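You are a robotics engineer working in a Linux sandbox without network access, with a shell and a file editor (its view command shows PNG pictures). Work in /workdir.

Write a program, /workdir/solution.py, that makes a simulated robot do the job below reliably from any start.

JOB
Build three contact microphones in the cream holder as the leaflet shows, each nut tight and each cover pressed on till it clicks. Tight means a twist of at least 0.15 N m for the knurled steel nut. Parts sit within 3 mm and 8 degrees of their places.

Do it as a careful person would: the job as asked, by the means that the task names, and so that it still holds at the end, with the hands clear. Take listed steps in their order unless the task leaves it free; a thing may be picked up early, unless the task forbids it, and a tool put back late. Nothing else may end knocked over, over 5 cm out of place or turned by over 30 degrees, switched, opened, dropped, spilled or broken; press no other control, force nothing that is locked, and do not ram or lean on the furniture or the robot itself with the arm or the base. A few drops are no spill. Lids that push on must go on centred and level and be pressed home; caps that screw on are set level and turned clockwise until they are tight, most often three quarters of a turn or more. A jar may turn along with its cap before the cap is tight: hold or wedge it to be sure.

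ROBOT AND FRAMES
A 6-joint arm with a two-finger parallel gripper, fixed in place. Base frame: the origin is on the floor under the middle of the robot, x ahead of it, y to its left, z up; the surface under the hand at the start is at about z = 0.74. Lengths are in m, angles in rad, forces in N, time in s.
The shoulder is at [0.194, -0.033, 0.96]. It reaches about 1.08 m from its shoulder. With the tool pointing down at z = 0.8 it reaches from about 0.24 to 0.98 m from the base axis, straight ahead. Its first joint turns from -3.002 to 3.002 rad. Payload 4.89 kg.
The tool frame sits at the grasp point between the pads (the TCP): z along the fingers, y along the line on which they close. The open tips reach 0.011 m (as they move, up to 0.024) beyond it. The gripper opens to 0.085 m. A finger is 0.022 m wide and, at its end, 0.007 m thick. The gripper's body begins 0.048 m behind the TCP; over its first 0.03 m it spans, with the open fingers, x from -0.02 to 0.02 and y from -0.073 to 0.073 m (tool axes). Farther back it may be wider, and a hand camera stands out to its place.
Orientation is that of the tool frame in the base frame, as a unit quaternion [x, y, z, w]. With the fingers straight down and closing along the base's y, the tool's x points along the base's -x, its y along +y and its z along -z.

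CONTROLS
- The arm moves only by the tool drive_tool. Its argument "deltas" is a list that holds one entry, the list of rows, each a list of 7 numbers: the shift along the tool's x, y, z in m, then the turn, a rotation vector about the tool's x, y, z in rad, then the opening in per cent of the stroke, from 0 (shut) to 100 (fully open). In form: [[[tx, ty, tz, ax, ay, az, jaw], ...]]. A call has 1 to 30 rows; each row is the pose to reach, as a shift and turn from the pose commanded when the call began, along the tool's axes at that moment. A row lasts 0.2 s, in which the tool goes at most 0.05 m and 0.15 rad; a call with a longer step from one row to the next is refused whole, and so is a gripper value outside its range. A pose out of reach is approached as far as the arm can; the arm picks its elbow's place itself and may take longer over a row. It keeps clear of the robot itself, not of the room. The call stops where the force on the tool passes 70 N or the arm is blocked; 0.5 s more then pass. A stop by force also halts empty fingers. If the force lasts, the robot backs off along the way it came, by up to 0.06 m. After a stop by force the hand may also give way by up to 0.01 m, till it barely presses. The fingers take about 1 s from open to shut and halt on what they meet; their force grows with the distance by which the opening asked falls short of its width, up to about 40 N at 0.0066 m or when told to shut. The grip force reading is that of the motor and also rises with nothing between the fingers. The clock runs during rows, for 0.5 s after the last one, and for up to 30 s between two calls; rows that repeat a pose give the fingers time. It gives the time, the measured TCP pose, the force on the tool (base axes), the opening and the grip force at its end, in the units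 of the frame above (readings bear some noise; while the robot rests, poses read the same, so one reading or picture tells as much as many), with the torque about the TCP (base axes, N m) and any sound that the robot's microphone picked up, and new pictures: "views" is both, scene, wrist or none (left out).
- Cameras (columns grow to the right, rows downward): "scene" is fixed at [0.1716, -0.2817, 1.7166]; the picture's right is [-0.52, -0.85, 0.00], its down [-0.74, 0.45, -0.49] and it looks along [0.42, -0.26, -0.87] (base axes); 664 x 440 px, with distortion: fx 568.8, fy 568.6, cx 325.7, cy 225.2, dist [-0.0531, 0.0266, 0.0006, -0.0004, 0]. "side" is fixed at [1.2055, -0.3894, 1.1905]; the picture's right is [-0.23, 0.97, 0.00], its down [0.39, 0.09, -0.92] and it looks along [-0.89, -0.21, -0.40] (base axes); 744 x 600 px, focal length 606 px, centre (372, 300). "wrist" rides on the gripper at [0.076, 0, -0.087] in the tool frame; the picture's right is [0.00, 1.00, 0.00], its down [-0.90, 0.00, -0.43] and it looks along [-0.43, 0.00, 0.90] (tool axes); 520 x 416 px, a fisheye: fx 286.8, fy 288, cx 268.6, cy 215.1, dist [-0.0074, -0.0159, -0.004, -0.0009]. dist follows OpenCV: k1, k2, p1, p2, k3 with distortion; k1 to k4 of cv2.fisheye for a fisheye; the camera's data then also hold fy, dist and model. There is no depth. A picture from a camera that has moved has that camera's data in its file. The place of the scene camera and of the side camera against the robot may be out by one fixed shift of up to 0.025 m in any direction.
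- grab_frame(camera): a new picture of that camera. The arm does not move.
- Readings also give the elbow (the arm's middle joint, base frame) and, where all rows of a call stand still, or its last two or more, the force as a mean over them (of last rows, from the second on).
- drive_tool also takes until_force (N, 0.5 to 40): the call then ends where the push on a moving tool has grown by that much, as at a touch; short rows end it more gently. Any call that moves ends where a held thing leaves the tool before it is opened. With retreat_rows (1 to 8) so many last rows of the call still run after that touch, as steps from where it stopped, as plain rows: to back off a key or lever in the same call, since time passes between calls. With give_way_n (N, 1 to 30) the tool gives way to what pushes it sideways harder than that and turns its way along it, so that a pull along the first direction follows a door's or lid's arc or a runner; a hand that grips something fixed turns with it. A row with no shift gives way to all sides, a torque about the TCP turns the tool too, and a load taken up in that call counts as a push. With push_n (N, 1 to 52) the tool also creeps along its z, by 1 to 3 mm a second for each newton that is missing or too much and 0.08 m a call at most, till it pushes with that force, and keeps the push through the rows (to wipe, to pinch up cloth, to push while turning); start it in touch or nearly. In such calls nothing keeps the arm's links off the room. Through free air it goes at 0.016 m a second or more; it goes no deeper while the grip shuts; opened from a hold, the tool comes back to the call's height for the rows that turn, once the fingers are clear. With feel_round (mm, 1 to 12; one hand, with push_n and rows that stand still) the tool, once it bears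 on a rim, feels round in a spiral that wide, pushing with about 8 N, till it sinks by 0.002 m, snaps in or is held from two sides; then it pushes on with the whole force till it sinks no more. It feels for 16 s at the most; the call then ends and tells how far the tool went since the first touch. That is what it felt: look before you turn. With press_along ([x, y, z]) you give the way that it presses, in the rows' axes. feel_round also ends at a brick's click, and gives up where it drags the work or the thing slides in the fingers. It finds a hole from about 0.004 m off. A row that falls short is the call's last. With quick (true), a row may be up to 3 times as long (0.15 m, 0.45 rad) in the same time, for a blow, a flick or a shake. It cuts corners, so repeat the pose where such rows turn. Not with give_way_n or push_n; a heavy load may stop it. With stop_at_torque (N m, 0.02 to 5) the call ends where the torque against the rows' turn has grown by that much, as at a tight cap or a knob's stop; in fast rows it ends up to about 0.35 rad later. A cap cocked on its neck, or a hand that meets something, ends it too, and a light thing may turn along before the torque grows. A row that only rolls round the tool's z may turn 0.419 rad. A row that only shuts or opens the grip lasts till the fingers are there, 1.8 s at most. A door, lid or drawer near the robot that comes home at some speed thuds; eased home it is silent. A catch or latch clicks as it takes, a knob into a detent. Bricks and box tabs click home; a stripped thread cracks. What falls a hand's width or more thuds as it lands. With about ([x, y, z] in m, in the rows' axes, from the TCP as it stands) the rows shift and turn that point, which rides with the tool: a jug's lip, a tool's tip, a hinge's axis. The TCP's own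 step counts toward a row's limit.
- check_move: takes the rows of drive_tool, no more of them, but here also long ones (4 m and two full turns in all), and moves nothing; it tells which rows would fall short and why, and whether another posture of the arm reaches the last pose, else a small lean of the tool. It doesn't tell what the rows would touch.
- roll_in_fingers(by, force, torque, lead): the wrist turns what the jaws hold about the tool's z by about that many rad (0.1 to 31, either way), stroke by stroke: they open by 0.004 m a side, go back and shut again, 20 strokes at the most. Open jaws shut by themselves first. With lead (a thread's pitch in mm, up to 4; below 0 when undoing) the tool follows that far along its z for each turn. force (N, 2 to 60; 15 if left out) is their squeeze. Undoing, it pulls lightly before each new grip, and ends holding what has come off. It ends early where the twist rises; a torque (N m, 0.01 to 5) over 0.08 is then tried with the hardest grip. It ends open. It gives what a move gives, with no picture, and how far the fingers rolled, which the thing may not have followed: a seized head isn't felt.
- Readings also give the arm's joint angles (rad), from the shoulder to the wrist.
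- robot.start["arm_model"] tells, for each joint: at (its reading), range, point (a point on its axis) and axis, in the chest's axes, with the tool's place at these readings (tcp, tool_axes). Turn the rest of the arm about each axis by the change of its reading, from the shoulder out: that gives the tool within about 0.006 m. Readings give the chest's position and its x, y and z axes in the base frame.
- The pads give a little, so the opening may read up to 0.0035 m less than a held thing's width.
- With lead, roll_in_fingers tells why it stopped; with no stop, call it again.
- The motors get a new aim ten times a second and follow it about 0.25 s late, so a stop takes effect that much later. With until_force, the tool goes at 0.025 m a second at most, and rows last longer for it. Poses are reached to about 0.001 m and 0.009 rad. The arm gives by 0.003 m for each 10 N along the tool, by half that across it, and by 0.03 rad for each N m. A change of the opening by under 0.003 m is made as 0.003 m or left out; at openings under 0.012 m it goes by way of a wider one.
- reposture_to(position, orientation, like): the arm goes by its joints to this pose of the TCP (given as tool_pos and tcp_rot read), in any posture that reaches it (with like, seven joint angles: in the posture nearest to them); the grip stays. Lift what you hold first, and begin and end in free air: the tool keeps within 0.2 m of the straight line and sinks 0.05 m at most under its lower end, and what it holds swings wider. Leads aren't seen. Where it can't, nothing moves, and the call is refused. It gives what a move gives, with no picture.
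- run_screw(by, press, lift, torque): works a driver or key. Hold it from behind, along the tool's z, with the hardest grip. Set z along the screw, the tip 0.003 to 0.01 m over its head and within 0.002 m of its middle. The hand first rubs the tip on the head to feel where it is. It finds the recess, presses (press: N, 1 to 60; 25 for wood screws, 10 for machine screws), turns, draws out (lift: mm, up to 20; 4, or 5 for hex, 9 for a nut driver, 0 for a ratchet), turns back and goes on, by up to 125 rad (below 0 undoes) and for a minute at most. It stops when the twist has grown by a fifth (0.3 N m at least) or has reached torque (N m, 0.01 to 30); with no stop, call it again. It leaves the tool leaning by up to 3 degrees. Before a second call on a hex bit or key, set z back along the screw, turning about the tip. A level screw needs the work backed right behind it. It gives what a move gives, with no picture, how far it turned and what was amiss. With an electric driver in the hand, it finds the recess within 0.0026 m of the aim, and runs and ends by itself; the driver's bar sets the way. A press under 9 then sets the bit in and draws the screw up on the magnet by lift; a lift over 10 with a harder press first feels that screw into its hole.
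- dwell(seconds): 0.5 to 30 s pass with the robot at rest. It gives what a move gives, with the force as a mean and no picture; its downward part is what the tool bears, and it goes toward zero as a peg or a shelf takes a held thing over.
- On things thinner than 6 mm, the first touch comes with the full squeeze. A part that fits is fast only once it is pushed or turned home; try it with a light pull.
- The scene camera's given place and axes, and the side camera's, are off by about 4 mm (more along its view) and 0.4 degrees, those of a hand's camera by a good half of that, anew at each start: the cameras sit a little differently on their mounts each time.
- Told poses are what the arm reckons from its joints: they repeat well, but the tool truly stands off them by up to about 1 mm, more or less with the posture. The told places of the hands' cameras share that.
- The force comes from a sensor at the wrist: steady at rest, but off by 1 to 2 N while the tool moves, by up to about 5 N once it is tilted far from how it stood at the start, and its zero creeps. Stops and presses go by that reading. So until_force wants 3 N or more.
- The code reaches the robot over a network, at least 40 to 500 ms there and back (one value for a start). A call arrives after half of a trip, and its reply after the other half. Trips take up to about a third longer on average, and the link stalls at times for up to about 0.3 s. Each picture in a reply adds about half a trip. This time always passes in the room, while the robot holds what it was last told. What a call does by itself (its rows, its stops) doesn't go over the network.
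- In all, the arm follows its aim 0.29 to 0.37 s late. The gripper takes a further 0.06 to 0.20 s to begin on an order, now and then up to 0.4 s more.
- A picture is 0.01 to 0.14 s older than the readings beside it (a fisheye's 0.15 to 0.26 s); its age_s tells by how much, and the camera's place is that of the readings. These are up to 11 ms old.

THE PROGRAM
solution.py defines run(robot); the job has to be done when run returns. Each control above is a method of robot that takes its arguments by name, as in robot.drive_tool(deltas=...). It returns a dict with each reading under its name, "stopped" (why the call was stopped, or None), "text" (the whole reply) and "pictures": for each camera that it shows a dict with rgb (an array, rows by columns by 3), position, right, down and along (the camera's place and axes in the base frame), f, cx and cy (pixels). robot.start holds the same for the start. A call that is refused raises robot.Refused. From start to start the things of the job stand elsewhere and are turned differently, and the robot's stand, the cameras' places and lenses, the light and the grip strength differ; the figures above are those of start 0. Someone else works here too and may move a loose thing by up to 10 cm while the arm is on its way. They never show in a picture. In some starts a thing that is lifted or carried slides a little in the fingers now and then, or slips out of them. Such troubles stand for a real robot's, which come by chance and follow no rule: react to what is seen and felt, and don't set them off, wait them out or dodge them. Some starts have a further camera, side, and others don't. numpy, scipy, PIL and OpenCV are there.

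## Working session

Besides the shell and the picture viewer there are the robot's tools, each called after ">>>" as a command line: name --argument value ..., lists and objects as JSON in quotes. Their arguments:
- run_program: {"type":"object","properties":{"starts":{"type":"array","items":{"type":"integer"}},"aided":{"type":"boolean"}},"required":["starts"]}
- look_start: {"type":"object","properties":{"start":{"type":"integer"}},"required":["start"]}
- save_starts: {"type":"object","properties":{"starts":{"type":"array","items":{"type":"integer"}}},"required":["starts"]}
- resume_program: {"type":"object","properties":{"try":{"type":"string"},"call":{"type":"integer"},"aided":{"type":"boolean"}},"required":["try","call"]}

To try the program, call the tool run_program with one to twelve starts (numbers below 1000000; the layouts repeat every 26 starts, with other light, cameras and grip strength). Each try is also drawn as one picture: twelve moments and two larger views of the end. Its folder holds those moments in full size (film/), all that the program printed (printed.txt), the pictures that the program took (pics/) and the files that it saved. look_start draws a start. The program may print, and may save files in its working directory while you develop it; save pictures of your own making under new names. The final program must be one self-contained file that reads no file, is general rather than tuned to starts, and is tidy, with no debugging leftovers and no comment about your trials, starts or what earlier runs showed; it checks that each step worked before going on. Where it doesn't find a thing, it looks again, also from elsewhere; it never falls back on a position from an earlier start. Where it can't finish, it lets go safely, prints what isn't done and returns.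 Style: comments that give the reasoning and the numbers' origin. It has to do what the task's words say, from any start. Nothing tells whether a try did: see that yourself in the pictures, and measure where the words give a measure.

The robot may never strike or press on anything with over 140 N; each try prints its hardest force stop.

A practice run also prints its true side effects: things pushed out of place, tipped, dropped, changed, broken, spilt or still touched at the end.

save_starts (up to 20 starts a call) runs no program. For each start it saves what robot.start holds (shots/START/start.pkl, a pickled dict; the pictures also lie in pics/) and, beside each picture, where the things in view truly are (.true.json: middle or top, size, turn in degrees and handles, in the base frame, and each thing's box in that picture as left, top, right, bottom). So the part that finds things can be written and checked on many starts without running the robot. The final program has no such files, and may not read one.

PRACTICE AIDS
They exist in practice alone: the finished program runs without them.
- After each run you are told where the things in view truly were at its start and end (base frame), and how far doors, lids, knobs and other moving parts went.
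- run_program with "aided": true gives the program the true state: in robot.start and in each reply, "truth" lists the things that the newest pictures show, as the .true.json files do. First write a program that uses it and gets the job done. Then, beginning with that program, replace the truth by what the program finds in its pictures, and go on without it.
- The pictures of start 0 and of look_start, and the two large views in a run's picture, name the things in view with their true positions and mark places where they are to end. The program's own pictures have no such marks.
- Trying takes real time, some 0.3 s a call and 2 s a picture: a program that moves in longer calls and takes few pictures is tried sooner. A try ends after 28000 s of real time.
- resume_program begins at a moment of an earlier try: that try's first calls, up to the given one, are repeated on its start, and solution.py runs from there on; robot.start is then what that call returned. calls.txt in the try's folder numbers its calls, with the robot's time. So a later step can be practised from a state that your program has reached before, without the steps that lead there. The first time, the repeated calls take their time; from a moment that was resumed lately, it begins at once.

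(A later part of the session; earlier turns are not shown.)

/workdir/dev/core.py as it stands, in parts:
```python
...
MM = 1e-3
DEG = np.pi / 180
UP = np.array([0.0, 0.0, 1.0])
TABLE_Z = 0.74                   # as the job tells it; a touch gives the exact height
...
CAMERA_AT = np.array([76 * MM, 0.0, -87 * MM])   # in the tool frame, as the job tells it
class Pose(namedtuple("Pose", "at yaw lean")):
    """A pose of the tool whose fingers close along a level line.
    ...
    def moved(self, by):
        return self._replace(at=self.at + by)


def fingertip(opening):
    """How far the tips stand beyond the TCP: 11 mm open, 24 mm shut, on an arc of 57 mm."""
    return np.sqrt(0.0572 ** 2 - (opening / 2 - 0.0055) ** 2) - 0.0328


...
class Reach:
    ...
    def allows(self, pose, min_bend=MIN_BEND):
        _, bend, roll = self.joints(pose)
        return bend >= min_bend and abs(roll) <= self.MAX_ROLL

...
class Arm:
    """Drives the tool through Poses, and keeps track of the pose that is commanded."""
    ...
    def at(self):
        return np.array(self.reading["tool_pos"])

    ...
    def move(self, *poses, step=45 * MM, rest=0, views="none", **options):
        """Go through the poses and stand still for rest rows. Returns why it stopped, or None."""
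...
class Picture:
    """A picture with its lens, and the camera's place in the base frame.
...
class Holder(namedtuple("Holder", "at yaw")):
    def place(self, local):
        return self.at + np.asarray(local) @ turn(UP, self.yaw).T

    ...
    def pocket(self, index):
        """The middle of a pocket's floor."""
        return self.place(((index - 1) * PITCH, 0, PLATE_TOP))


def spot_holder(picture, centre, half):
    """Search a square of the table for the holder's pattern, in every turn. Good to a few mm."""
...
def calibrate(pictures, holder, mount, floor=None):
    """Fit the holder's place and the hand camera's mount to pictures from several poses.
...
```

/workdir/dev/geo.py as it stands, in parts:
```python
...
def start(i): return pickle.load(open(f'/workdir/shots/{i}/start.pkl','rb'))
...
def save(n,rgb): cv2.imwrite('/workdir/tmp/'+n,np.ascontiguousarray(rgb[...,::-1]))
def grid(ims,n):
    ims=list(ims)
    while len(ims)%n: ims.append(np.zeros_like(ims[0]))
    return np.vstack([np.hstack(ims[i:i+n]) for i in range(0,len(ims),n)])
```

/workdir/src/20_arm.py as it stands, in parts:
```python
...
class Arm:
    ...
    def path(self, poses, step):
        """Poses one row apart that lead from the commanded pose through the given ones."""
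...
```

```bash
cd /workdir && cat src/30_picture.py src/40_holder.py && cat dev/geo.py dev/base.py
```

```text
# ------------------------------------------------------------------------------------ pictures

class Picture:
    """A picture with its lens, and the camera's place in the base frame.

    mount is the hand camera's error on its mount (shift and rotation vector, in its own axes);
    opening is that of the fingers, which hide a part of the hand camera's view.
    """

    def __init__(self, data, mount=np.zeros(6), opening=None):
        self.lens = data
        self.rgb = np.asarray(data["rgb"], np.float32)
        left, _, right = np.linalg.svd(np.array([data["right"], data["down"], data["along"]]).T)
        self.told_at, self.told_axes = np.array(data["position"], float), left @ right
        self.remount(mount)
        # The corners outside a fisheye's image circle are black.
        self.clear = np.ones(self.rgb.shape[:2], np.uint8)
        if opening is not None:
            self.mask_hand(opening)
        self.clear = cv2.erode(self.clear, np.ones((5, 5), np.uint8), borderValue=0) > 0

    def remount(self, mount):
        self.at = self.told_at + self.told_axes @ mount[:3]
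        self.axes = self.told_axes @ Rotation.from_rotvec(mount[3:]).as_matrix()

    @property
    def tool(self):
        """The tool's place and axes, from the camera's told ones, which have more digits."""
        pitch = 25.5 * DEG       # the camera looks this much towards the fingers
        mounted = np.array([[0, -np.cos(pitch), -np.sin(pitch)], [1, 0, 0], [0, -np.sin(pitch), np.cos(pitch)]])
        axes = self.told_axes @ mounted.T
        return self.told_at - axes @ CAMERA_AT, axes

    def mask_hand(self, opening):
        at, axes = self.tool
        rows, columns = np.indices(self.clear.shape)
        # The image circle ends a little beyond one focal length from the centre.
        self.clear[np.hypot(columns - self.lens["cx"], rows - self.lens["cy"]) > self.lens["f"]] = 0
        boxes = hand_boxes(opening)
        for low, high in np.delete(boxes, (0, 2), axis=0):
            grid = np.stack(np.meshgrid(*np.linspace(low, high, 4).T), -1).reshape(-1, 3)
            hull = cv2.convexHull(self.project(at + grid @ axes.T).astype(np.int32))
            cv2.fillConvexPoly(self.clear, hull, 0)

    def project(self, points):
        x, y, z = np.moveaxis((points - self.at) @ self.axes, -1, 0)
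        lens = self.lens
        if lens.get("model") == "fisheye":
            r = np.maximum(np.hypot(x, y), 1e-9)
            # Far outside the view the lens polynomial folds back, so the angle is capped.
            angle = np.minimum(np.arctan2(r, z), 1.3)
            scale = angle * np.polyval([*lens["dist"][::-1], 1], angle ** 2) / r
            u, v = x * scale, y * scale
        else:
            u, v = x / np.maximum(z, 1e-3), y / np.maximum(z, 1e-3)
            k1, k2, p1, p2, k3 = lens.get("dist", np.zeros(5))
            r2 = np.minimum(u * u + v * v, 1.0)
            scale = np.polyval([k3, k2, k1, 1], r2)
            u, v = (u * scale + 2 * p1 * u * v + p2 * (r2 + 2 * u * u),
                    v * scale + 2 * p2 * u * v + p1 * (r2 + 2 * v * v))
        return np.stack([lens["f"] * u + lens["cx"], lens.get("fy", lens["f"]) * v + lens["cy"]], -1)

    def colours(self, pixels, image=None):
        """The picture (or an image of its size) at pixels of any shape."""
        image = self.rgb if image is None else image
        flat = np.clip(pixels, -9, 9999).astype(np.float32).reshape(pixels.shape[0], -1, 2)
        found = cv2.remap(image, flat, None, cv2.INTER_LINEAR, borderMode=cv2.BORDER_REPLICATE)
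        return found.reshape(pixels.shape[:-1] + image.shape[2:])

    def shows(self, pixels, mask=None):
        """Which pixels lie in the picture and clear of the hand (or in the given mask)."""
        mask = self.clear if mask is None else mask
        column, row = np.moveaxis(np.rint(np.clip(pixels, -9, 9999)).astype(int), -1, 0)
        height, width = mask.shape
        inside = (column >= 0) & (column < width) & (row >= 0) & (row < height)
        return inside & mask[np.clip(row, 0, height - 1), np.clip(column, 0, width - 1)]


def level_grid(centre, half_x, half_y, step, yaw=0.0):
    """Points of a level rectangle round centre, as rows (along y) by columns (along x)."""
    x, y = np.meshgrid(np.arange(-half_x, half_x, step), np.arange(-half_y, half_y, step))
    return centre + np.stack([x, y, np.zeros_like(x)], -1) @ turn(UP, yaw).T


def log_colour(rgb):
    """Logarithms turn light level and colour cast into offsets; the 12 quiets the noise in the dark."""
    return np.log(np.asarray(rgb, np.float32) + 12)


def find_edges(picture, points, tangents, reach):
    """For model edge points, the strongest step in colour within reach pixels across each.

    Returns the pixels of the steps, the unit normals in the picture, and the steps' heights
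    (0 where there is no step or the hand hides the point).
    """
    pixels = picture.project(points)
    along = unit(picture.project(points + 0.1 * MM * tangents) - pixels)
    normals = along[:, ::-1] * (1, -1)
    offsets = np.arange(-reach - 1, reach + 1.01, 0.25)
    samples = (pixels[:, None, None] + normals[:, None, None] * offsets[:, None, None]
               + along[:, None, None] * np.array([-1.0, 0.0, 1.0])[:, None])
    profile = picture.colours(samples).mean(2)
    # The difference over 1.5 pixels, about the width of a sharp edge.
    steps = np.linalg.norm(profile[:, 6:] - profile[:, :-6], axis=2)
    index, best = np.arange(len(points)), steps[:, 1:-1].argmax(1) + 1
    before, peak, after = (steps[index, best + k] for k in (-1, 0, 1))
    offset = offsets[3:-3][best] + 0.125 * (before - after) / np.minimum(before - 2 * peak + after, -1e-3)
    seen = (peak >= before) & (peak >= after) & picture.shows(pixels)
    # Steps count against the local brightness, so that shaded edges weigh like lit ones.
    height = peak / (profile[index, best + 3].mean(1) + 40)
    return pixels + normals * np.clip(offset, -reach, reach)[:, None], normals, height * seen


EDGE = 0.09      # the least relative step that stands out from the cameras' grain


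# ------------------------------------------------------------------------------------ the holder

class Holder(namedtuple("Holder", "at yaw")):
    def place(self, local):
        return self.at + np.asarray(local) @ turn(UP, self.yaw).T

    def local(self, points):
        return (points - self.at) @ turn(UP, self.yaw)

    def pocket(self, index):
        """The middle of a pocket's floor."""
        return self.place(((index - 1) * PITCH, 0, PLATE_TOP))


def spot_holder(picture, centre, half):
    """Search a square of the table for the holder's pattern, in every turn. Good to a few mm."""
    step = 3 * MM
    x, y, _ = np.moveaxis(level_grid(np.zeros(3), 120 * MM, 57 * MM, step), -1, 0)
    pattern = np.full(x.shape + (3,), (70, 120, 90))                                # the mat
    pattern[(abs(x) < PLATE[0]) & (y > PLATE[1]) & (y < PLATE[2])] = (190, 180, 155)
    for k, colour in enumerate(((45, 90, 200), (230, 190, 30), (205, 45, 45))):
        pattern[(abs(x - (k - 1) * PITCH) < LABEL[0]) & (y > LABEL[1]) & (y < LABEL[2])] = colour

    def features(rgb):
        # Hue counts double: it is the three labels that tell the holder from other pale things.
        log = log_colour(rgb)
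        return cv2.GaussianBlur(2 * log - 1.5 * log.mean(2, keepdims=True), (0, 0), 1.0)

    pattern = features(pattern)
    pixels = picture.project(level_grid(centre + LABEL_TOP * UP, half, half, step))
    table = features(picture.colours(pixels) * picture.shows(pixels)[..., None])
    size, best = table.shape[0], (0.0, None)
    for yaw in np.arange(0, 360, 5):
        spin = cv2.getRotationMatrix2D((size / 2, size / 2), float(yaw), 1)
        match = cv2.matchTemplate(cv2.warpAffine(table, spin, (size, size)), pattern, cv2.TM_CCOEFF_NORMED)
        _, score, _, corner = cv2.minMaxLoc(match)
        if score > best[0]:
            shift = (np.add(corner, np.divide(pattern.shape[1::-1], 2)) - size / 2) * step
            best = score, Holder(centre + turn(UP, yaw * DEG) @ (*shift, 0), wrap(yaw * DEG))
    return best


def holder_edges(holder):
    """Points and tangents on the outlines of the plate's top and of the labels."""
    points, tangents = [], []
    outlines = [(0.0, PLATE, PLATE_TOP, 18)] + [(k * PITCH, LABEL, LABEL_TOP, 6) for k in (-1, 0, 1)]
    for x, (half, back, front), z, count in outlines:
        corners = np.array([(x - half, back, z), (x + half, back, z), (x + half, front, z), (x - half, front, z)])
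        for a, b in zip(corners, np.roll(corners, -1, 0)):
            points += [a + (b - a) * s for s in np.linspace(0.12, 0.88, count)]
            tangents += [unit(b - a)] * count
    return holder.place(points), np.array(tangents) @ turn(UP, holder.yaw).T


def calibrate(pictures, holder, mount, floor=None):
    """Fit the holder's place and the hand camera's mount to pictures from several poses.

    The camera's height on the hand and the table's height look alike in the pictures; floor,
    the pocket's floor as found by touch, parts them. Returns also the share of edges that fit.
    """
    x = np.r_[holder.at, holder.yaw, mount]
    for reach in (5, 3, 2, 1.5):
        for picture in pictures:
            picture.remount(x[4:])
        found = [find_edges(picture, *holder_edges(Holder(x[:3], x[3])), reach) for picture in pictures]

        def misfit(x):
            points, _ = holder_edges(Holder(x[:3], x[3]))
            terms = []
            for picture, (pixels, normals, height) in zip(pictures, found):
                picture.remount(x[4:])
                terms.append(((picture.project(points) - pixels) * normals).sum(1)[height > 2 * EDGE])
            # The job puts the mount's error at some 2.5 mm and 0.25 degrees.
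            terms += [0.3 * x[4:7] / (2.5 * MM), 0.3 * x[7:] / (0.25 * DEG)]
            terms.append([0.0 if floor is None else (x[2] + PLATE_TOP - floor) / (0.01 * MM)])
            return np.concatenate(terms)

        if floor is not None:
            lift = floor - PLATE_TOP - x[2]
            x[2] += lift
            x[4:7] += pictures[0].told_axes.T @ (lift * UP)
        x = least_squares(misfit, x, loss="soft_l1", f_scale=0.3, x_scale=MM).x
    error = abs(misfit(x))
    return Holder(x[:3], x[3]), x[4:], (error < 0.7).sum() / (len(pictures) * len(found[0][0]))


import numpy as np, cv2, pickle, json
from scipy.spatial.transform import Rotation as Rot
np.set_printoptions(precision=4,suppress=True,linewidth=200)
def project(c,P):
    P=np.asarray(P,float)
    M=np.array([c['right'],c['down'],c['along']])
    q=(P-np.array(c['position']))@M.T
    x,y,z=q[...,0],q[...,1],q[...,2]
    fy=c.get('fy',c['f'])
    if c.get('model')=='fisheye':
        r=np.hypot(x,y);t=np.arctan2(r,z);k=c['dist'];t2=t*t
        s=t*(1+t2*(k[0]+t2*(k[1]+t2*(k[2]+t2*k[3]))))/np.maximum(r,1e-12)
        u,v=x*s,y*s
    else:
        u,v=x/z,y/z
        if 'dist' in c:
            k1,k2,p1,p2,k3=c['dist'];r2=u*u+v*v;s=1+r2*(k1+r2*(k2+r2*k3))
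            u,v=u*s+2*p1*u*v+p2*(r2+2*u*u),v*s+p1*(r2+2*v*v)+2*p2*u*v
    return np.stack([c['f']*u+c['cx'],fy*v+c['cy']],-1)
def topview(c,x0,x1,y0,y1,z,res):
    xs=np.arange(x0,x1,res);ys=np.arange(y1,y0,-res)
    X,Y=np.meshgrid(xs,ys)
    uv=project(c,np.stack([X,Y,np.full_like(X,z)],-1)).astype(np.float32)
    return cv2.remap(c['rgb'],uv[...,0],uv[...,1],cv2.INTER_CUBIC)
def start(i): return pickle.load(open(f'/workdir/shots/{i}/start.pkl','rb'))
def truth(i):
    T={}
    for c in ('scene','wrist','side'):
        for t in json.load(open(f'/workdir/shots/{i}/pics/000_{c}.true.json'))['things']:
            T[(t['name'],tuple(t['centre']))]=t
    return list(T.values())
def save(n,rgb): cv2.imwrite('/workdir/tmp/'+n,np.ascontiguousarray(rgb[...,::-1]))
def grid(ims,n):
    ims=list(ims)
    while len(ims)%n: ims.append(np.zeros_like(ims[0]))
    return np.vstack([np.hstack(ims[i:i+n]) for i in range(0,len(ims),n)])
import numpy as np, pickle
from scipy.spatial.transform import Rotation as Rot
np.set_printoptions(precision=4,suppress=True,linewidth=200)
DOWN=np.diag([-1.,1.,-1.])
def Rz(a): return Rot.from_rotvec([0,0,a]).as_matrix()
def Y(deg): return Rz(np.radians(deg))@DOWN
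LOG=[]
class A:
    def __init__(s,robot):
        s.r=robot; s.last=robot.start; s.jaw=100; s.sync()
    def sync(s): s.cp=s.p; s.cR=s.R
    @property
    def p(s): return np.array(s.last['tool_pos'])
    @property
    def R(s): return Rot.from_quat(s.last['tcp_rot']).as_matrix()
    def note(s,tag,r):
        s.last=r
        extra=[l for l in r['text'].split('\n') if l.split(':')[0] not in ('clock','tool_pos','tcp_rot','force','wrist_torque','grip_width','grasp_force','joint angles','elbow','chest position','chest axes',"joints allow a turn about the tool's z of")]
        print(len(LOG)+1,tag,r['clock'],'p',s.p,'e',((s.p-s.cp)*1e3).round(1),(Rot.from_matrix(s.R@s.cR.T).as_rotvec()*1e3).round(0),'F',r['force'],'T',r['wrist_torque'],'w',r['grip_width'],r['grasp_force'],r['stopped'],extra or '')
        LOG.append(dict(r,tag=tag)); pickle.dump(LOG,open('log.pkl','wb'))
        return r
    def move(s,p=None,R=None,w=None,views='none',step=0.045,hold=1,tag='',**kw):
        if w is not None: s.jaw=w/0.085*100
        p=s.cp if p is None else np.array(p,float); R=s.cR if R is None else R
        d=s.cR.T@(p-s.cp); v=Rot.from_matrix(s.cR.T@R).as_rotvec()
        n=int(max(1,np.ceil(np.linalg.norm(d)/step),np.ceil(np.linalg.norm(v)/0.14)))
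        rows=[[*(d*k/n),*(v*k/n),s.jaw] for k in range(1,n+1)]
        rows+= [rows[-1]]*hold
        r=s.r.drive_tool(deltas=[[list(map(float,r)) for r in rows]],views=views,**kw)
        s.cp,s.cR=p,R
        s.note(tag,r)
        if r['stopped'] or 'push_n' in kw: s.sync()
        return r
```

```bash
cd /workdir && ls runs runs/004_start0 runs/005_start0 && cat runs/004_start0/printed.txt | cut -c1-260 | head -40
```

```text
runs:
003_start1
004_start0
005_start0
006_start0
007_start0
008_start0

runs/004_start0:
calls.txt
film
film.png
log.pkl
pics
printed.txt
solution.py

runs/005_start0:
calls.txt
film
film.png
log.pkl
pics
printed.txt
solution.py
dict_keys(['stopped', 'text', 'clock', 'tool_pos', 'tcp_rot', 'force', 'wrist_torque', 'grip_width', 'grasp_force', 'joint angles', 'elbow', 'chest position', 'chest axes', 'truth', 'pictures', 'arm_model'])
move [ 0.53 -0.57  1.  ] err mm [ 0.5  0.2 -0.4] rot [-0.0028 -0.     -0.0028] 3.3 None [-0.1, 0.4, -0.3] 0.0852 [-1.063, 0.6, 0.0, 1.147, 1.751, 1.571, 0.511]
clock: 3.3
tool_pos: [0.5305, -0.5698, 0.9996]
tcp_rot: [0.708, 0.706, -0.001, 0.001]
force: [-0.1, 0.4, -0.3]
wrist_torque: [-0.07, -0.04, 0.0]
grip_width: 0.0852
grasp_force: 0.1
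joint angles: [-1.063, 0.6, 0.0, 1.147, 1.751, 1.571, 0.511]
elbow: [0.1829, -0.207, 1.3109]
joints allow a turn about the tool's z of: [2.443, -3.491]
chest position: [0.0, 0.0, 0.9599]
chest axes: [[1.0, 0.0001, 0.0], [-0.0001, 1.0, 0.0], [0.0, 0.0, 1.0]]
move [ 0.53 -0.64  0.92] err mm [-0.4 -0.4  0.2] rot [ 0.0028  0.     -0.0028] 4.8 None [0.0, 0.4, 0.5] 0.0852 [-1.108, 0.794, 0.0, 1.023, 1.815, 1.571, 0.464]
move [ 0.53 -0.72  0.85] err mm [0.2 0.1 0.1] rot [0.0028 0.     0.0028] 6.5 None [0.6, 1.0, 0.0] 0.0852 [-1.148, 1.04, 0.0, 0.744, 1.782, 1.571, 0.419]
move [ 0.53 -0.72  0.85] err mm [ 0.2  0.1 -0.1] rot [ 0.0008  0.0019 -0.0025] 8.5 None [-0.3, -0.2, 0.2] 0.0852 [-1.148, 1.04, 0.0, 0.742, 1.78, 1.571, -0.377]
move [ 0.53 -0.72  0.85] err mm [0.2 0.1 0.5] rot [-0.004  -0.004   0.0028] 10.6 None [0.4, 0.4, 0.3] 0.0852 [-1.148, 1.035, 0.0, 0.754, 1.794, 1.569, -1.15]
move [ 0.53 -0.72  0.85] err mm [-0.1 -0.2 -0.3] rot [-0.0014  0.0014  0.0028] 13.9 None [-0.3, 0.0, -0.2] 0.0852 [-1.148, 1.04, 0.0, 0.745, 1.785, 1.573, 0.419]
move [ 0.53 -0.72  0.85] err mm [-0.2 -0.2 -0.3] rot [ 0.0019  0.0008 -0.0001] 16.0 None [-0.2, 0.7, -0.6] 0.0852 [-1.148, 1.04, 0.0, 0.744, 1.782, 1.573, 1.222]
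move [ 0.53 -0.72  0.85] err mm [-0.1 -0.2 -0.2] rot [ 0.002   0.     -0.0028] 18.0 None [0.0, 0.6, -0.1] 0.0852 [-1.15, 1.042, 0.0, 0.742, 1.78, 1.571, 1.993]
move [ 0.53 -0.72  0.85] err mm [0.1 0.5 0.2] rot [-0.      0.0028 -0.    ] 21.3 None [0.3, -0.2, 0.1] 0.0852 [-1.148, 1.038, 0.0, 0.747, 1.785, 1.573, 0.422]
move [ 0.46 -0.72  0.8 ] err mm [-0.4 -1.1  0.2] rot [-0.0057 -0.0057 -0.0014] 22.8 None [0.4, 0.4, 0.1] 0.0428 [-1.229, 0.976, 0.0, 1.005, 1.99, 1.569, 0.344]
move [ 0.53 -0.72  0.8 ] err mm [ 0.7  1.2 -0.6] rot [-0.0014  0.0042 -0.0028] 24.0 None [0.3, 0.0, 0.4] 0.0428 [-1.147, 1.082, 0.0, 0.794, 1.876, 1.574, 0.426]
move [ 0.6  -0.72  0.8 ] err mm [-0.3  0.2  0.4] rot [ 0.0057 -0.0028  0.0071] 25.4 None [-0.3, 0.5, -0.4] 0.0428 [-1.079, 1.243, 0.0, 0.468, 1.705, 1.566, 0.485]
move [ 0.53 -0.72  0.86] err mm [ 0.5 -0.2  0.4] rot [-0.0014  0.0014 -0.0028] 27.0 None [0.1, 1.3, -0.8] 0.0428 [-1.148, 1.033, 0.0, 0.731, 1.765, 1.574, 0.426]
move [ 0.493 -0.576  0.86 ] err mm [-0.6  0.4 -0.4] rot [-0.0028  0.0028 -0.0028] 28.7 None [0.5, -0.4, -0.4] 0.0428 [-1.114, 0.672, 0.0, 1.407, 2.08, 1.574, 0.459]
move [ 0.493 -0.576  0.82 ] err mm [ 0.  -0.1 -0.3] rot [ 0.0057 -0.0028  0.0071] 29.8 None [-0.4, 1.1, 0.4] 0.0428 [-1.115, 0.726, 0.0, 1.429, 2.15, 1.567, 0.45]
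move [ 0.606 -0.546  0.86 ] err mm [0.2 0.2 0.5] rot [-0.0014  0.0042 -0.0014] 31.2 None [-0.1, 0.3, -0.3] 0.0428 [-0.958, 0.789, 0.0, 1.194, 1.983, 1.574, 0.614]
move [ 0.606 -0.546  0.82 ] err mm [ 0.6 -0.2  0. ] rot [-0.0014 -0.0042 -0.0028] 32.3 None [-0.2, 0.5, 0.0] 0.0428 [-0.96, 0.833, 0.0, 1.229, 2.065, 1.569, 0.613]
move [ 0.423 -0.638  0.86 ] err mm [-0.1 -0.9 -0.2] rot [-0.0014 -0.0042 -0.0028] 34.2 None [0.3, 0.3, -0.6] 0.0428 [-1.239, 0.702, 0.0, 1.354, 2.059, 1.567, 0.335]
move [ 0.423 -0.638  0.82 ] err mm [-0.7  0.6  0.1] rot [0.0028 0.0028 0.0071] 35.3 None [-0.9, 0.5, 0.5] 0.0428 [-1.237, 0.75, 0.0, 1.379, 2.126, 1.574, 0.328]
move [ 0.424 -0.571  0.86 ] err mm [ 0.8  0.  -0.1] rot [-0.0014  0.0014 -0.    ] 36.5 None [0.2, -0.2, -0.4] 0.0428 [-1.201, 0.585, 0.0, 1.559, 2.145, 1.573, 0.37]
move [ 0.424 -0.571  0.82 ] err mm [-0.4  0.2 -0.7] rot [-0.      0.0028 -0.    ] 37.6 None [-0.2, 0.0, 0.1] 0.0428 [-1.203, 0.639, 0.0, 1.59, 2.229, 1.573, 0.37]
move [ 0.424 -0.571  0.9  ] err mm [0.1 0.  0.6] rot [ 0.0028 -0.0057 -0.    ] 39.7 None [0.1, 0.3, -0.2] 0.022 [-1.204, 0.534, 0.0, 1.522, 2.058, 1.566, 0.367]
move [ 0.424 -0.571  0.9  ] err mm [-0.1  0.1 -0.6] rot [-0.0057 -0.     -0.    ] 41.6 None [0.2, 0.6, -0.3] 0.0 [-1.203, 0.534, 0.0, 1.527, 2.068, 1.573, 0.37]
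move [ 0.53 -0.72  0.95] err mm [ 0.1 -0.6 -0.6] rot [-0.      0.0028 -0.0028] 43.5 None [-0.1, 0.8, -1.0] 0.0852 [-1.148, 1.002, 0.0, 0.562, 1.564, 1.574, 0.424]
move [ 0.53 -0.78  0.95] err mm [-0.4 -0.1  0.4] rot [ 0.0048  0.0026 -0.0018] 44.9 None [1.0, 1.1, -0.6] 0.0852 [-1.143, 0.986, 0.0, 0.682, 1.937, 1.695, 0.412]
```

View /workdir/start0/pics/000_scene.png

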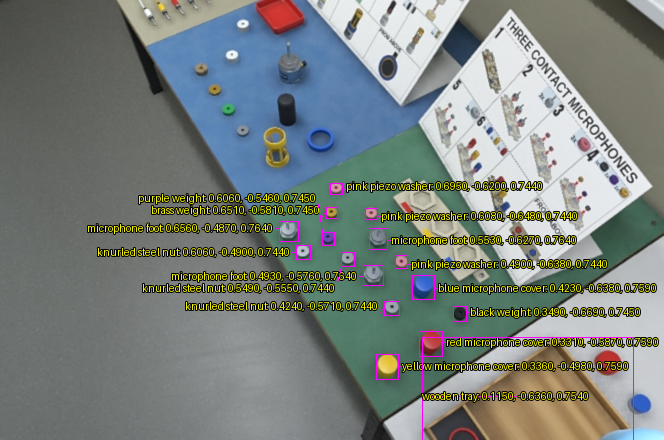

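View /workdir/start0/pics/000_side.png

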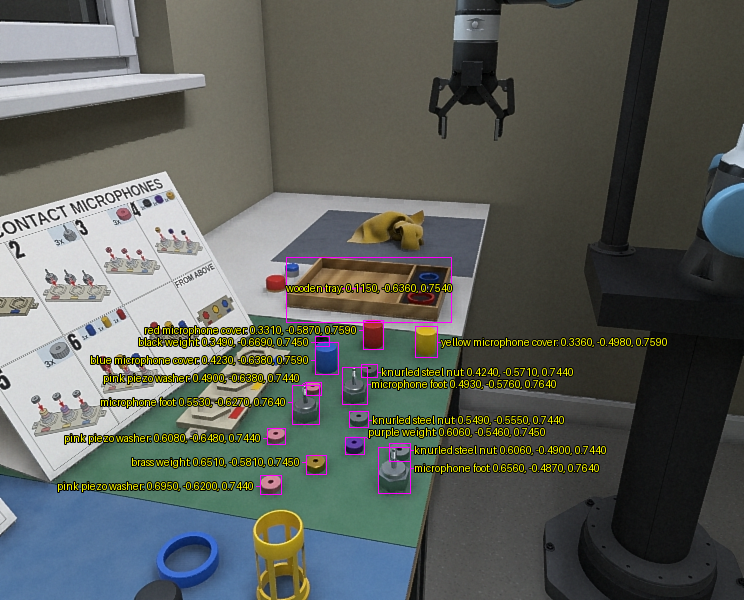

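```bash
cd /workdir && cat > /tmp/v.py <<'E'
import sys; sys.path.insert(0,'dev')
from geo import *
L=pickle.load(open('runs/004_start0/log.pkl','rb'))
ims=[]
for i,r in enumerate(L):
    if r.get('pictures') and 'wrist' in r['pictures']:
        print(i,r['tool_pos'],r['grip_width'])
        ims.append(r['pictures']['wrist']['rgb'])
print(len(ims))
save('a.png',grid([ims[i] for i in (0,1,2,4,7,12)],3))
E
python3 /tmp/v.py
```

```text
0 [0.5305, -0.5698, 0.9996] 0.0852
1 [0.5296, -0.6404, 0.9202] 0.0852
2 [0.5302, -0.7199, 0.8501] 0.0852
3 [0.5302, -0.7199, 0.8499] 0.0852
4 [0.5302, -0.7199, 0.8505] 0.0852
5 [0.5299, -0.7202, 0.8497] 0.0852
6 [0.5298, -0.7202, 0.8497] 0.0852
7 [0.5299, -0.7202, 0.8498] 0.0852
8 [0.5301, -0.7195, 0.8502] 0.0852
9 [0.4596, -0.7211, 0.8002] 0.0428
10 [0.5307, -0.7188, 0.7994] 0.0428
11 [0.5997, -0.7198, 0.8004] 0.0428
13 [0.4924, -0.5756, 0.8596] 0.0428
14 [0.493, -0.5761, 0.8197] 0.0428
15 [0.6062, -0.5458, 0.8605] 0.0428
16 [0.6066, -0.5462, 0.82] 0.0428
17 [0.4229, -0.6389, 0.8598] 0.0428
18 [0.4223, -0.6374, 0.8201] 0.0428
19 [0.4248, -0.571, 0.8599] 0.0428
20 [0.4236, -0.5708, 0.8193] 0.0428
21 [0.4241, -0.571, 0.9006] 0.022
22 [0.4239, -0.5709, 0.8994] 0.0
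24 [0.5296, -0.7801, 0.9504] 0.0852
23
```

View /workdir/tmp/a.png

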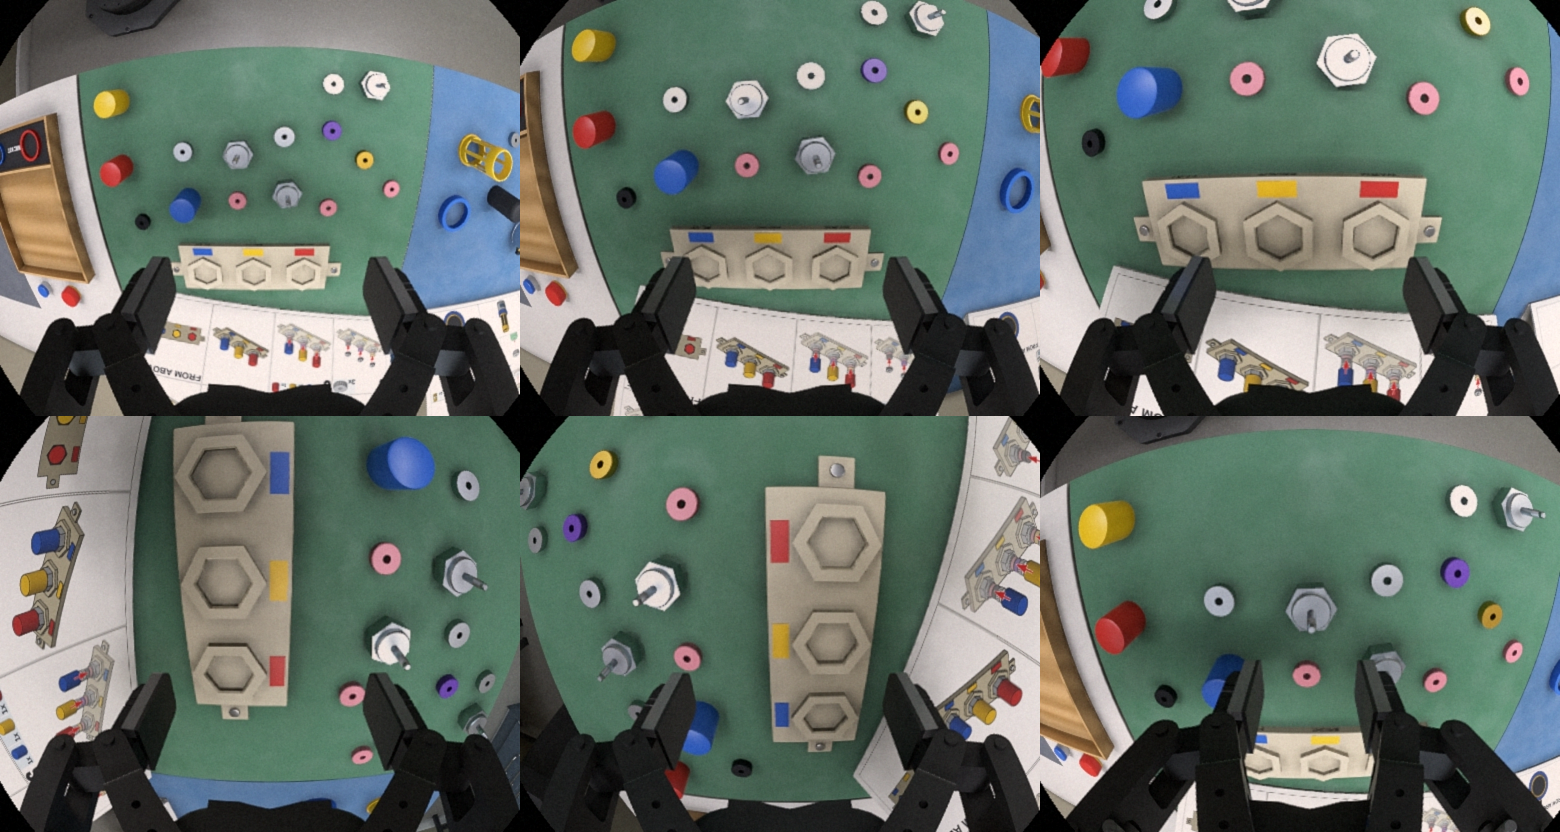

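```bash
cd /workdir && cat > build.sh <<'E'
#!/bin/sh
# usage: build.sh [extra dev files appended]
cd /workdir
cat src/*.py > dev/core.py
cat src/*.py "$@" > solution.py
python3 -m py_compile solution.py && wc -l solution.py
E
chmod +x build.sh
cat > dev/gather.py <<'E'
import pickle, time
LOG=[]
def view_pose(target, distance, yaw, lean):
    axes = Pose(target, yaw, lean).axes
    sight = axes @ (-np.sin(10 * DEG), 0, np.cos(10 * DEG))
    return Pose(target - distance * sight - axes @ CAMERA_AT, yaw, lean)
def run(robot):
    np.set_printoptions(precision=4,suppress=True,linewidth=200)
    arm=Arm(robot)
    def note(tag):
        r=arm.reading
        print(tag,r['clock'],arm.at,((arm.at-arm.aim_at)*1e3).round(1),r['force'],r['stopped'],r['grip_width'])
        LOG.append(dict(r,tag=tag))
    note('start')
    score,holder=spot_holder(Picture(robot.start['pictures']['scene']),np.array([0.06,0,TABLE_Z]),1.15)
    print(score,holder)
    def look(target,distance,yaw,tag):
        for lean in sorted(np.arange(-30,31,3),key=lambda a:abs(a-.1)):
            pose=view_pose(target,distance,yaw,lean*DEG)
            if arm.reach.allows(pose): break
        else:
            print('no view',tag); return None
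        arm.move(pose,rest=2,views='wrist'); note(f'{tag} {yaw/DEG:.0f} {lean}')
        return Picture(arm.reading['pictures']['wrist'],opening=arm.width)
    pics=[look(holder.place((x,y,0)),0.29,holder.yaw+90*DEG,'survey') for x,y in ((-.17,.21),(0,.21),(.17,.21),(.17,.04),(0,.04),(-.17,.04))]
    score,holder=spot_holder(pics[4],holder.at,0.2); print(score,holder)
    toward=np.arctan2(*(arm.reach.shoulder-holder.at)[1::-1])
    cal=[look(holder.pocket(1),0.2,toward+a*DEG,'cal') for a in (65,0,-65,-165)]
    cal=[c for c in cal if c]
    holder,mount,share=calibrate(cal+pics[3:],holder,np.zeros(6)); print(holder,mount,share)
    over=Pose(holder.pocket(0)+UP*(fingertip(0)+0.07),holder.yaw+90*DEG,0)
    arm.opening=0
    arm.move(over,over.moved(-0.064*UP),rest=2); note('over')
    arm.move(over.moved(-0.076*UP),step=1*MM,until_force=4); note('touch')
    floor=arm.at[2]-fingertip(0)
    arm.move(arm.pose.moved(-0.002*UP),rest=3); note('press')
    arm.move(over)
    holder,mount,share=calibrate(cal+pics[3:],holder,mount,floor); print(floor,holder,mount,share)
    T={}
    for r in LOG:
        for t in r.get('truth',[]):
            if any(k in t['name'] for k in ('foot','washer','weight','nut','cover')): T[t['name'],tuple(t['centre'])]=t
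    print(len(T))
    rng=np.random.default_rng(int(holder.at[0]*1e6))
    done=set()
    for t in T.values():
        if t['name'] in done or 'yellow' in t['name'] and rng.random()<.5: continue
        done.add(t['name'])
        arm.opening=0.046 if 'foot' in t['name'] or 'cover' in t['name'] else 0.037
        yaw=toward+rng.uniform(-1.2,1.2)
        for lean in range(0,21,5):
            pose=Pose(np.array([*t['centre'][:2],0.74+0.024+0.075]),yaw,lean*DEG)
            if arm.reach.allows(pose): break
        else: continue
        arm.move(arm.pose._replace(at=np.r_[arm.aim_at[:2],0.87]),pose.moved(0.03*UP),pose,rest=2,views='wrist'); note('close '+t['name'])
    pickle.dump(LOG,open('log.pkl','wb'))
E
./build.sh dev/gather.py
```

```text
501 solution.py
```

>>> run_program --starts '[3,10]' --aided true

```text
start 3: the program ran to its end; ended at 70 s after 22 calls; force stops 0; side effects: none; picture: runs/009_start3/film.png
truly, at the start (base frame, m): microphone foot middle [0.526, -0.703, 0.764], turned -2.0 degrees; pink piezo washer middle [0.696, -0.637, 0.744], turned -10.0 degrees; brass weight middle [0.631, -0.726, 0.745], turned -9.0 degrees; microphone foot middle [0.592, -0.641, 0.764], turned 108.0 degrees; pink piezo washer middle [0.376, -0.709, 0.744], turned -179.0 degrees; purple weight middle [0.594, -0.527, 0.745], turned -93.0 degrees; microphone foot middle [0.426, -0.708, 0.764], turned -90.0 degrees; pink piezo washer middle [0.416, -0.587, 0.744], turned 86.0 degrees; black weight middle [0.609, -0.867, 0.745], turned 149.0 degrees; knurled steel nut middle [0.294, -0.548, 0.744], turned 47.0 degrees; red microphone cover middle [0.53, -0.577, 0.759], turned -138.0 degrees; knurled steel nut middle [0.323, -0.723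, 0.744], turned 63.0 degrees; yellow microphone cover middle [0.463, -0.539, 0.759], turned -90.0 degrees; knurled steel nut middle [0.506, -0.647, 0.744], turned 34.0 degrees; blue microphone cover middle [0.382, -0.638, 0.759], turned -96.0 degrees; wooden tray middle [0.115, -0.686, 0.754], turned 180.0 degrees
truly, at the end (base frame, m): microphone foot middle [0.526, -0.703, 0.764], turned -2.0 degrees; pink piezo washer middle [0.696, -0.637, 0.744], turned -10.0 degrees; brass weight middle [0.631, -0.726, 0.745], turned -9.0 degrees; microphone foot middle [0.592, -0.641, 0.764], turned 108.0 degrees; pink piezo washer middle [0.376, -0.709, 0.744], turned -179.0 degrees; purple weight middle [0.594, -0.527, 0.745], turned -93.0 degrees; microphone foot middle [0.426, -0.708, 0.764], turned -90.0 degrees; pink piezo washer middle [0.416, -0.587, 0.744], turned 86.0 degrees; black weight middle [0.609, -0.867, 0.745], turned 149.0 degrees; knurled steel nut middle [0.294, -0.548, 0.744], turned 47.0 degrees; red microphone cover middle [0.53, -0.577, 0.759], turned -138.0 degrees; knurled steel nut middle [0.323, -0.723, 0.744], turned 63.0 degrees; yellow microphone cover middle [0.463, -0.539, 0.759], turned -90.0 degrees; knurled steel nut middle [0.506, -0.647, 0.744], turned 34.0 degrees; blue microphone cover middle [0.382, -0.638, 0.759], turned -96.0 degrees; wooden tray middle [0.115, -0.686, 0.754], turned 180.0 degrees
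survey 90 0 7.6 [ 0.3504 -0.6213  0.9385] [-0.1 -0.2 -0.1] [-0.8, -0.8, 0.0] None 0.0851
survey 90 0 9.5 [ 0.5205 -0.6208  0.9381] [ 0.   0.3 -0.5] [-1.0, -0.7, -0.2] None 0.0851
survey 90 0 11.5 [ 0.6901 -0.6213  0.938 ] [-0.4 -0.2 -0.6] [-0.2, -0.8, 0.0] None 0.0851
survey 90 21 13.3 [ 0.69  -0.718  0.934] [-0.5  0.3 -0.6] [-0.1, -0.7, -1.5] None 0.0851
survey 90 6 15.2 [ 0.5204 -0.7703  0.94  ] [-0.1 -0.1 -0.2] [-0.2, -0.8, -0.4] None 0.0851
survey 90 0 17.2 [ 0.3506 -0.7911  0.9383] [ 0.1  0.  -0.3] [-0.1, -1.0, 0.4] None 0.0851
0.9258330464363098 Holder(at=array([ 0.5085, -0.7995,  0.74  ]), yaw=np.float64(0.0))
cal 184 12 21.2 [ 0.5252 -0.7977  0.8659] [-0.8  0.5 -0.2] [-1.6, -0.6, 0.2] None 0.0851
cal 119 9 24.1 [ 0.5196 -0.82    0.8645] [-0.4  0.  -0.6] [-0.5, -1.0, 0.3] None 0.0851
cal 54 12 27.2 [ 0.4984 -0.8135  0.8665] [0.1 0.2 0.4] [0.2, -1.7, -0.2] None 0.0851
cal -46 0 31.2 [ 0.4794 -0.7698  0.8597] [-0.3  0.2 -0.3] [-0.5, -1.3, 0.3] None 0.0851
Holder(at=array([ 0.5078, -0.8004,  0.7397]), yaw=np.float64(-0.0005113143378548862)) [-0.0004  0.0024 -0.002  -0.0033 -0.0025 -0.0003] 0.8581349206349206
over 36.6 [ 0.4352 -0.8001  0.7799] [-0.6  0.3  0.1] [0.0, -0.9, 0.5] None 0.0
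touch 39.3 [ 0.4355 -0.8003  0.7737] [-0.3  0.1  0. ] [-0.2, -0.4, 0.9] stopped in row 11: the force on the tool changed by as much as was asked; the commanded pose now lies on the row's line, as far along as the tool got 0.0
press 40.8 [ 0.4355 -0.8003  0.7737] [-0.3  0.1  2. ] [-1.3, 0.0, 4.0] None 0.0
0.7495650371037269 Holder(at=array([ 0.5078, -0.8004,  0.7396]), yaw=np.float64(-0.0006092855531306622)) [-0.0004  0.0024 -0.0019 -0.0033 -0.0026 -0.0002] 0.8581349206349206
15
close microphone foot 46.3 [ 0.5258 -0.7029  0.839 ] [-0.2  0.1  0. ] [-0.3, -1.1, 0.5] None 0.046
close pink piezo washer 49.8 [ 0.6958 -0.6367  0.839 ] [-0.2  0.3  0. ] [0.3, -0.5, 0.2] None 0.0368
close brass weight 52.4 [ 0.6309 -0.7262  0.8386] [-0.1 -0.2 -0.4] [-0.2, -0.4, 0.2] None 0.0368
close purple weight 56.0 [ 0.594  -0.5267  0.8393] [0.  0.3 0.3] [-0.5, -0.4, 0.8] None 0.0368
close knurled steel nut 58.9 [ 0.2937 -0.5472  0.8387] [-0.3  0.8 -0.3] [-0.3, 0.0, 0.6] None 0.0368
close red microphone cover 61.7 [ 0.5297 -0.5771  0.8385] [-0.3 -0.1 -0.5] [0.3, -0.7, 0.1] None 0.046
close yellow microphone cover 66.3 [ 0.4631 -0.5387  0.8386] [ 0.1  0.3 -0.4] [-0.5, -0.2, 0.9] None 0.046
close blue microphone cover 69.8 [ 0.3818 -0.6384  0.8388] [-0.2 -0.4 -0.2] [-0.5, -0.5, 0.2] None 0.046

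start 10: the program ran to its end; ended at 70 s after 22 calls; force stops 0; side effects: none; picture: runs/009_start10/film.png
truly, at the start (base frame, m): microphone foot middle [0.737, -0.612, 0.764], turned -58.0 degrees; pink piezo washer middle [0.573, -0.638, 0.744], turned 30.0 degrees; brass weight middle [0.388, -0.724, 0.745], turned 44.0 degrees; microphone foot middle [0.341, -0.667, 0.764], turned 8.0 degrees; pink piezo washer middle [0.406, -0.653, 0.744], turned -151.0 degrees; purple weight middle [0.66, -0.68, 0.745], turned -174.0 degrees; microphone foot middle [0.726, -0.815, 0.764], turned 37.0 degrees; pink piezo washer middle [0.339, -0.838, 0.744], turned 28.0 degrees; black weight middle [0.579, -0.539, 0.745], turned -64.0 degrees; knurled steel nut middle [0.598, -0.722, 0.744], turned -171.0 degrees; red microphone cover middle [0.297, -0.536, 0.759], turned -169.0 degrees; knurled steel nut middle [0.476, -0.681, 0.744], turned -50.0 degrees; yellow microphone cover middle [0.395, -0.579, 0.759], turned 17.0 degrees; knurled steel nut middle [0.547, -0.7, 0.744], turned -20.0 degrees; blue microphone cover middle [0.508, -0.557, 0.759], turned -137.0 degrees
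truly, at the end (base frame, m): microphone foot middle [0.737, -0.612, 0.764], turned -58.0 degrees; pink piezo washer middle [0.573, -0.638, 0.744], turned 30.0 degrees; brass weight middle [0.388, -0.724, 0.745], turned 44.0 degrees; microphone foot middle [0.341, -0.667, 0.764], turned 8.0 degrees; pink piezo washer middle [0.406, -0.653, 0.744], turned -151.0 degrees; purple weight middle [0.66, -0.68, 0.745], turned -174.0 degrees; microphone foot middle [0.726, -0.815, 0.764], turned 37.0 degrees; pink piezo washer middle [0.339, -0.838, 0.744], turned 28.0 degrees; black weight middle [0.579, -0.539, 0.745], turned -64.0 degrees; knurled steel nut middle [0.598, -0.722, 0.744], turned -171.0 degrees; red microphone cover middle [0.297, -0.536, 0.759], turned -169.0 degrees; knurled steel nut middle [0.476, -0.681, 0.744], turned -50.0 degrees; yellow microphone cover middle [0.395, -0.579, 0.759], turned 17.0 degrees; knurled steel nut middle [0.547, -0.7, 0.744], turned -20.0 degrees; blue microphone cover middle [0.508, -0.557, 0.759], turned -137.0 degrees; yellow guard cage middle [0.825, -0.606, 0.779], turned -180.0 degrees
4  ]), yaw=np.float64(0.0))
survey 90 0 7.7 [ 0.3325 -0.6     0.9379] [ 0.   0.1 -0.7] [0.3, -0.2, 0.5] None 0.0851
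survey 90 0 9.8 [ 0.5033 -0.6     0.9383] [ 0.8  0.1 -0.3] [-0.2, -0.1, 0.1] None 0.0851
survey 90 0 11.8 [ 0.6727 -0.5996  0.9386] [0.2 0.5 0. ] [0.3, 0.3, 0.4] None 0.0851
survey 90 18 13.6 [ 0.6723 -0.7079  0.9371] [-0.2 -0.4  0.3] [-0.3, -0.4, 0.1] None 0.0851
survey 90 0 15.9 [ 0.5024 -0.7699  0.939 ] [-0.1  0.2  0.4] [0.3, 0.3, -0.2] None 0.0851
survey 90 0 17.9 [ 0.3324 -0.7694  0.9384] [-0.1  0.7 -0.2] [0.3, 0.0, -0.1] None 0.0851
0.9032211303710938 Holder(at=array([ 0.5055, -0.7995,  0.74  ]), yaw=np.float64(0.0))
cal 184 12 22.0 [ 0.523  -0.7979  0.866 ] [ 0.   0.3 -0.1] [0.0, -0.1, 0.1] None 0.0851
cal 119 9 25.1 [ 0.517  -0.8197  0.8651] [0.  0.4 0. ] [-0.1, -0.5, 0.3] None 0.0851
cal 54 12 28.1 [ 0.4956 -0.8134  0.8656] [ 0.4  0.3 -0.5] [0.0, -0.1, 0.1] None 0.0851
cal -46 0 32.2 [ 0.477  -0.7701  0.8598] [ 0.2 -0.2 -0.2] [0.2, -0.2, 0.1] None 0.0851
Holder(at=array([ 0.5076, -0.8007,  0.7416]), yaw=np.float64(0.0014484448704088543)) [ 0.0011  0.0001  0.0029 -0.0053  0.0013 -0.0029] 0.8571428571428571
over 37.7 [ 0.4355 -0.8005  0.7814] [-0.1  0.3 -0.3] [0.1, 0.0, 0.3] None 0.0
touch 40.7 [ 0.4356 -0.8004  0.7739] [-0.   0.4  0. ] [0.2, -0.2, 0.7] stopped in row 12: the force on the tool changed by as much as was asked; the commanded pose now lies on the row's line, as far along as the tool got 0.0
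press 42.3 [ 0.4356 -0.8004  0.7739] [-0.   0.4  2. ] [0.1, 1.1, 3.8] None 0.0
0.7497650371037269 Holder(at=array([ 0.5077, -0.8007,  0.7398]), yaw=np.float64(3.0730602809062783e-05)) [ 0.0011 -0.001   0.0044 -0.0061  0.0013 -0.0015] 0.8571428571428571
15
close microphone foot 47.4 [ 0.7371 -0.6115  0.8392] [0.1 0.5 0.2] [0.3, -0.1, 0.3] None 0.0455
close pink piezo washer 51.8 [ 0.5725 -0.6381  0.839 ] [-0.5 -0.1  0. ] [0.1, 0.1, 0.2] None 0.0367
close brass weight 55.5 [ 0.3879 -0.7239  0.8386] [-0.1  0.1 -0.4] [-0.1, 0.0, 0.5] None 0.0367
close purple weight 58.5 [ 0.6598 -0.6799  0.8386] [-0.2  0.1 -0.4] [0.6, -0.2, 0.1] None 0.0367
close black weight 61.2 [ 0.579  -0.5386  0.8388] [ 0.   0.4 -0.2] [0.1, -0.2, 0.1] None 0.0367
close knurled steel nut 64.0 [ 0.5976 -0.7219  0.8393] [-0.4  0.1  0.3] [0.2, -0.3, 0.5] None 0.0367
close red microphone cover 67.2 [ 0.2966 -0.5357  0.8389] [-0.4  0.3 -0.1] [0.2, -0.3, 0.6] None 0.0455
close blue microphone cover 69.9 [ 0.5082 -0.5565  0.8387] [ 0.2  0.5 -0.3] [0.3, -0.1, 0.6] None 0.0455
```

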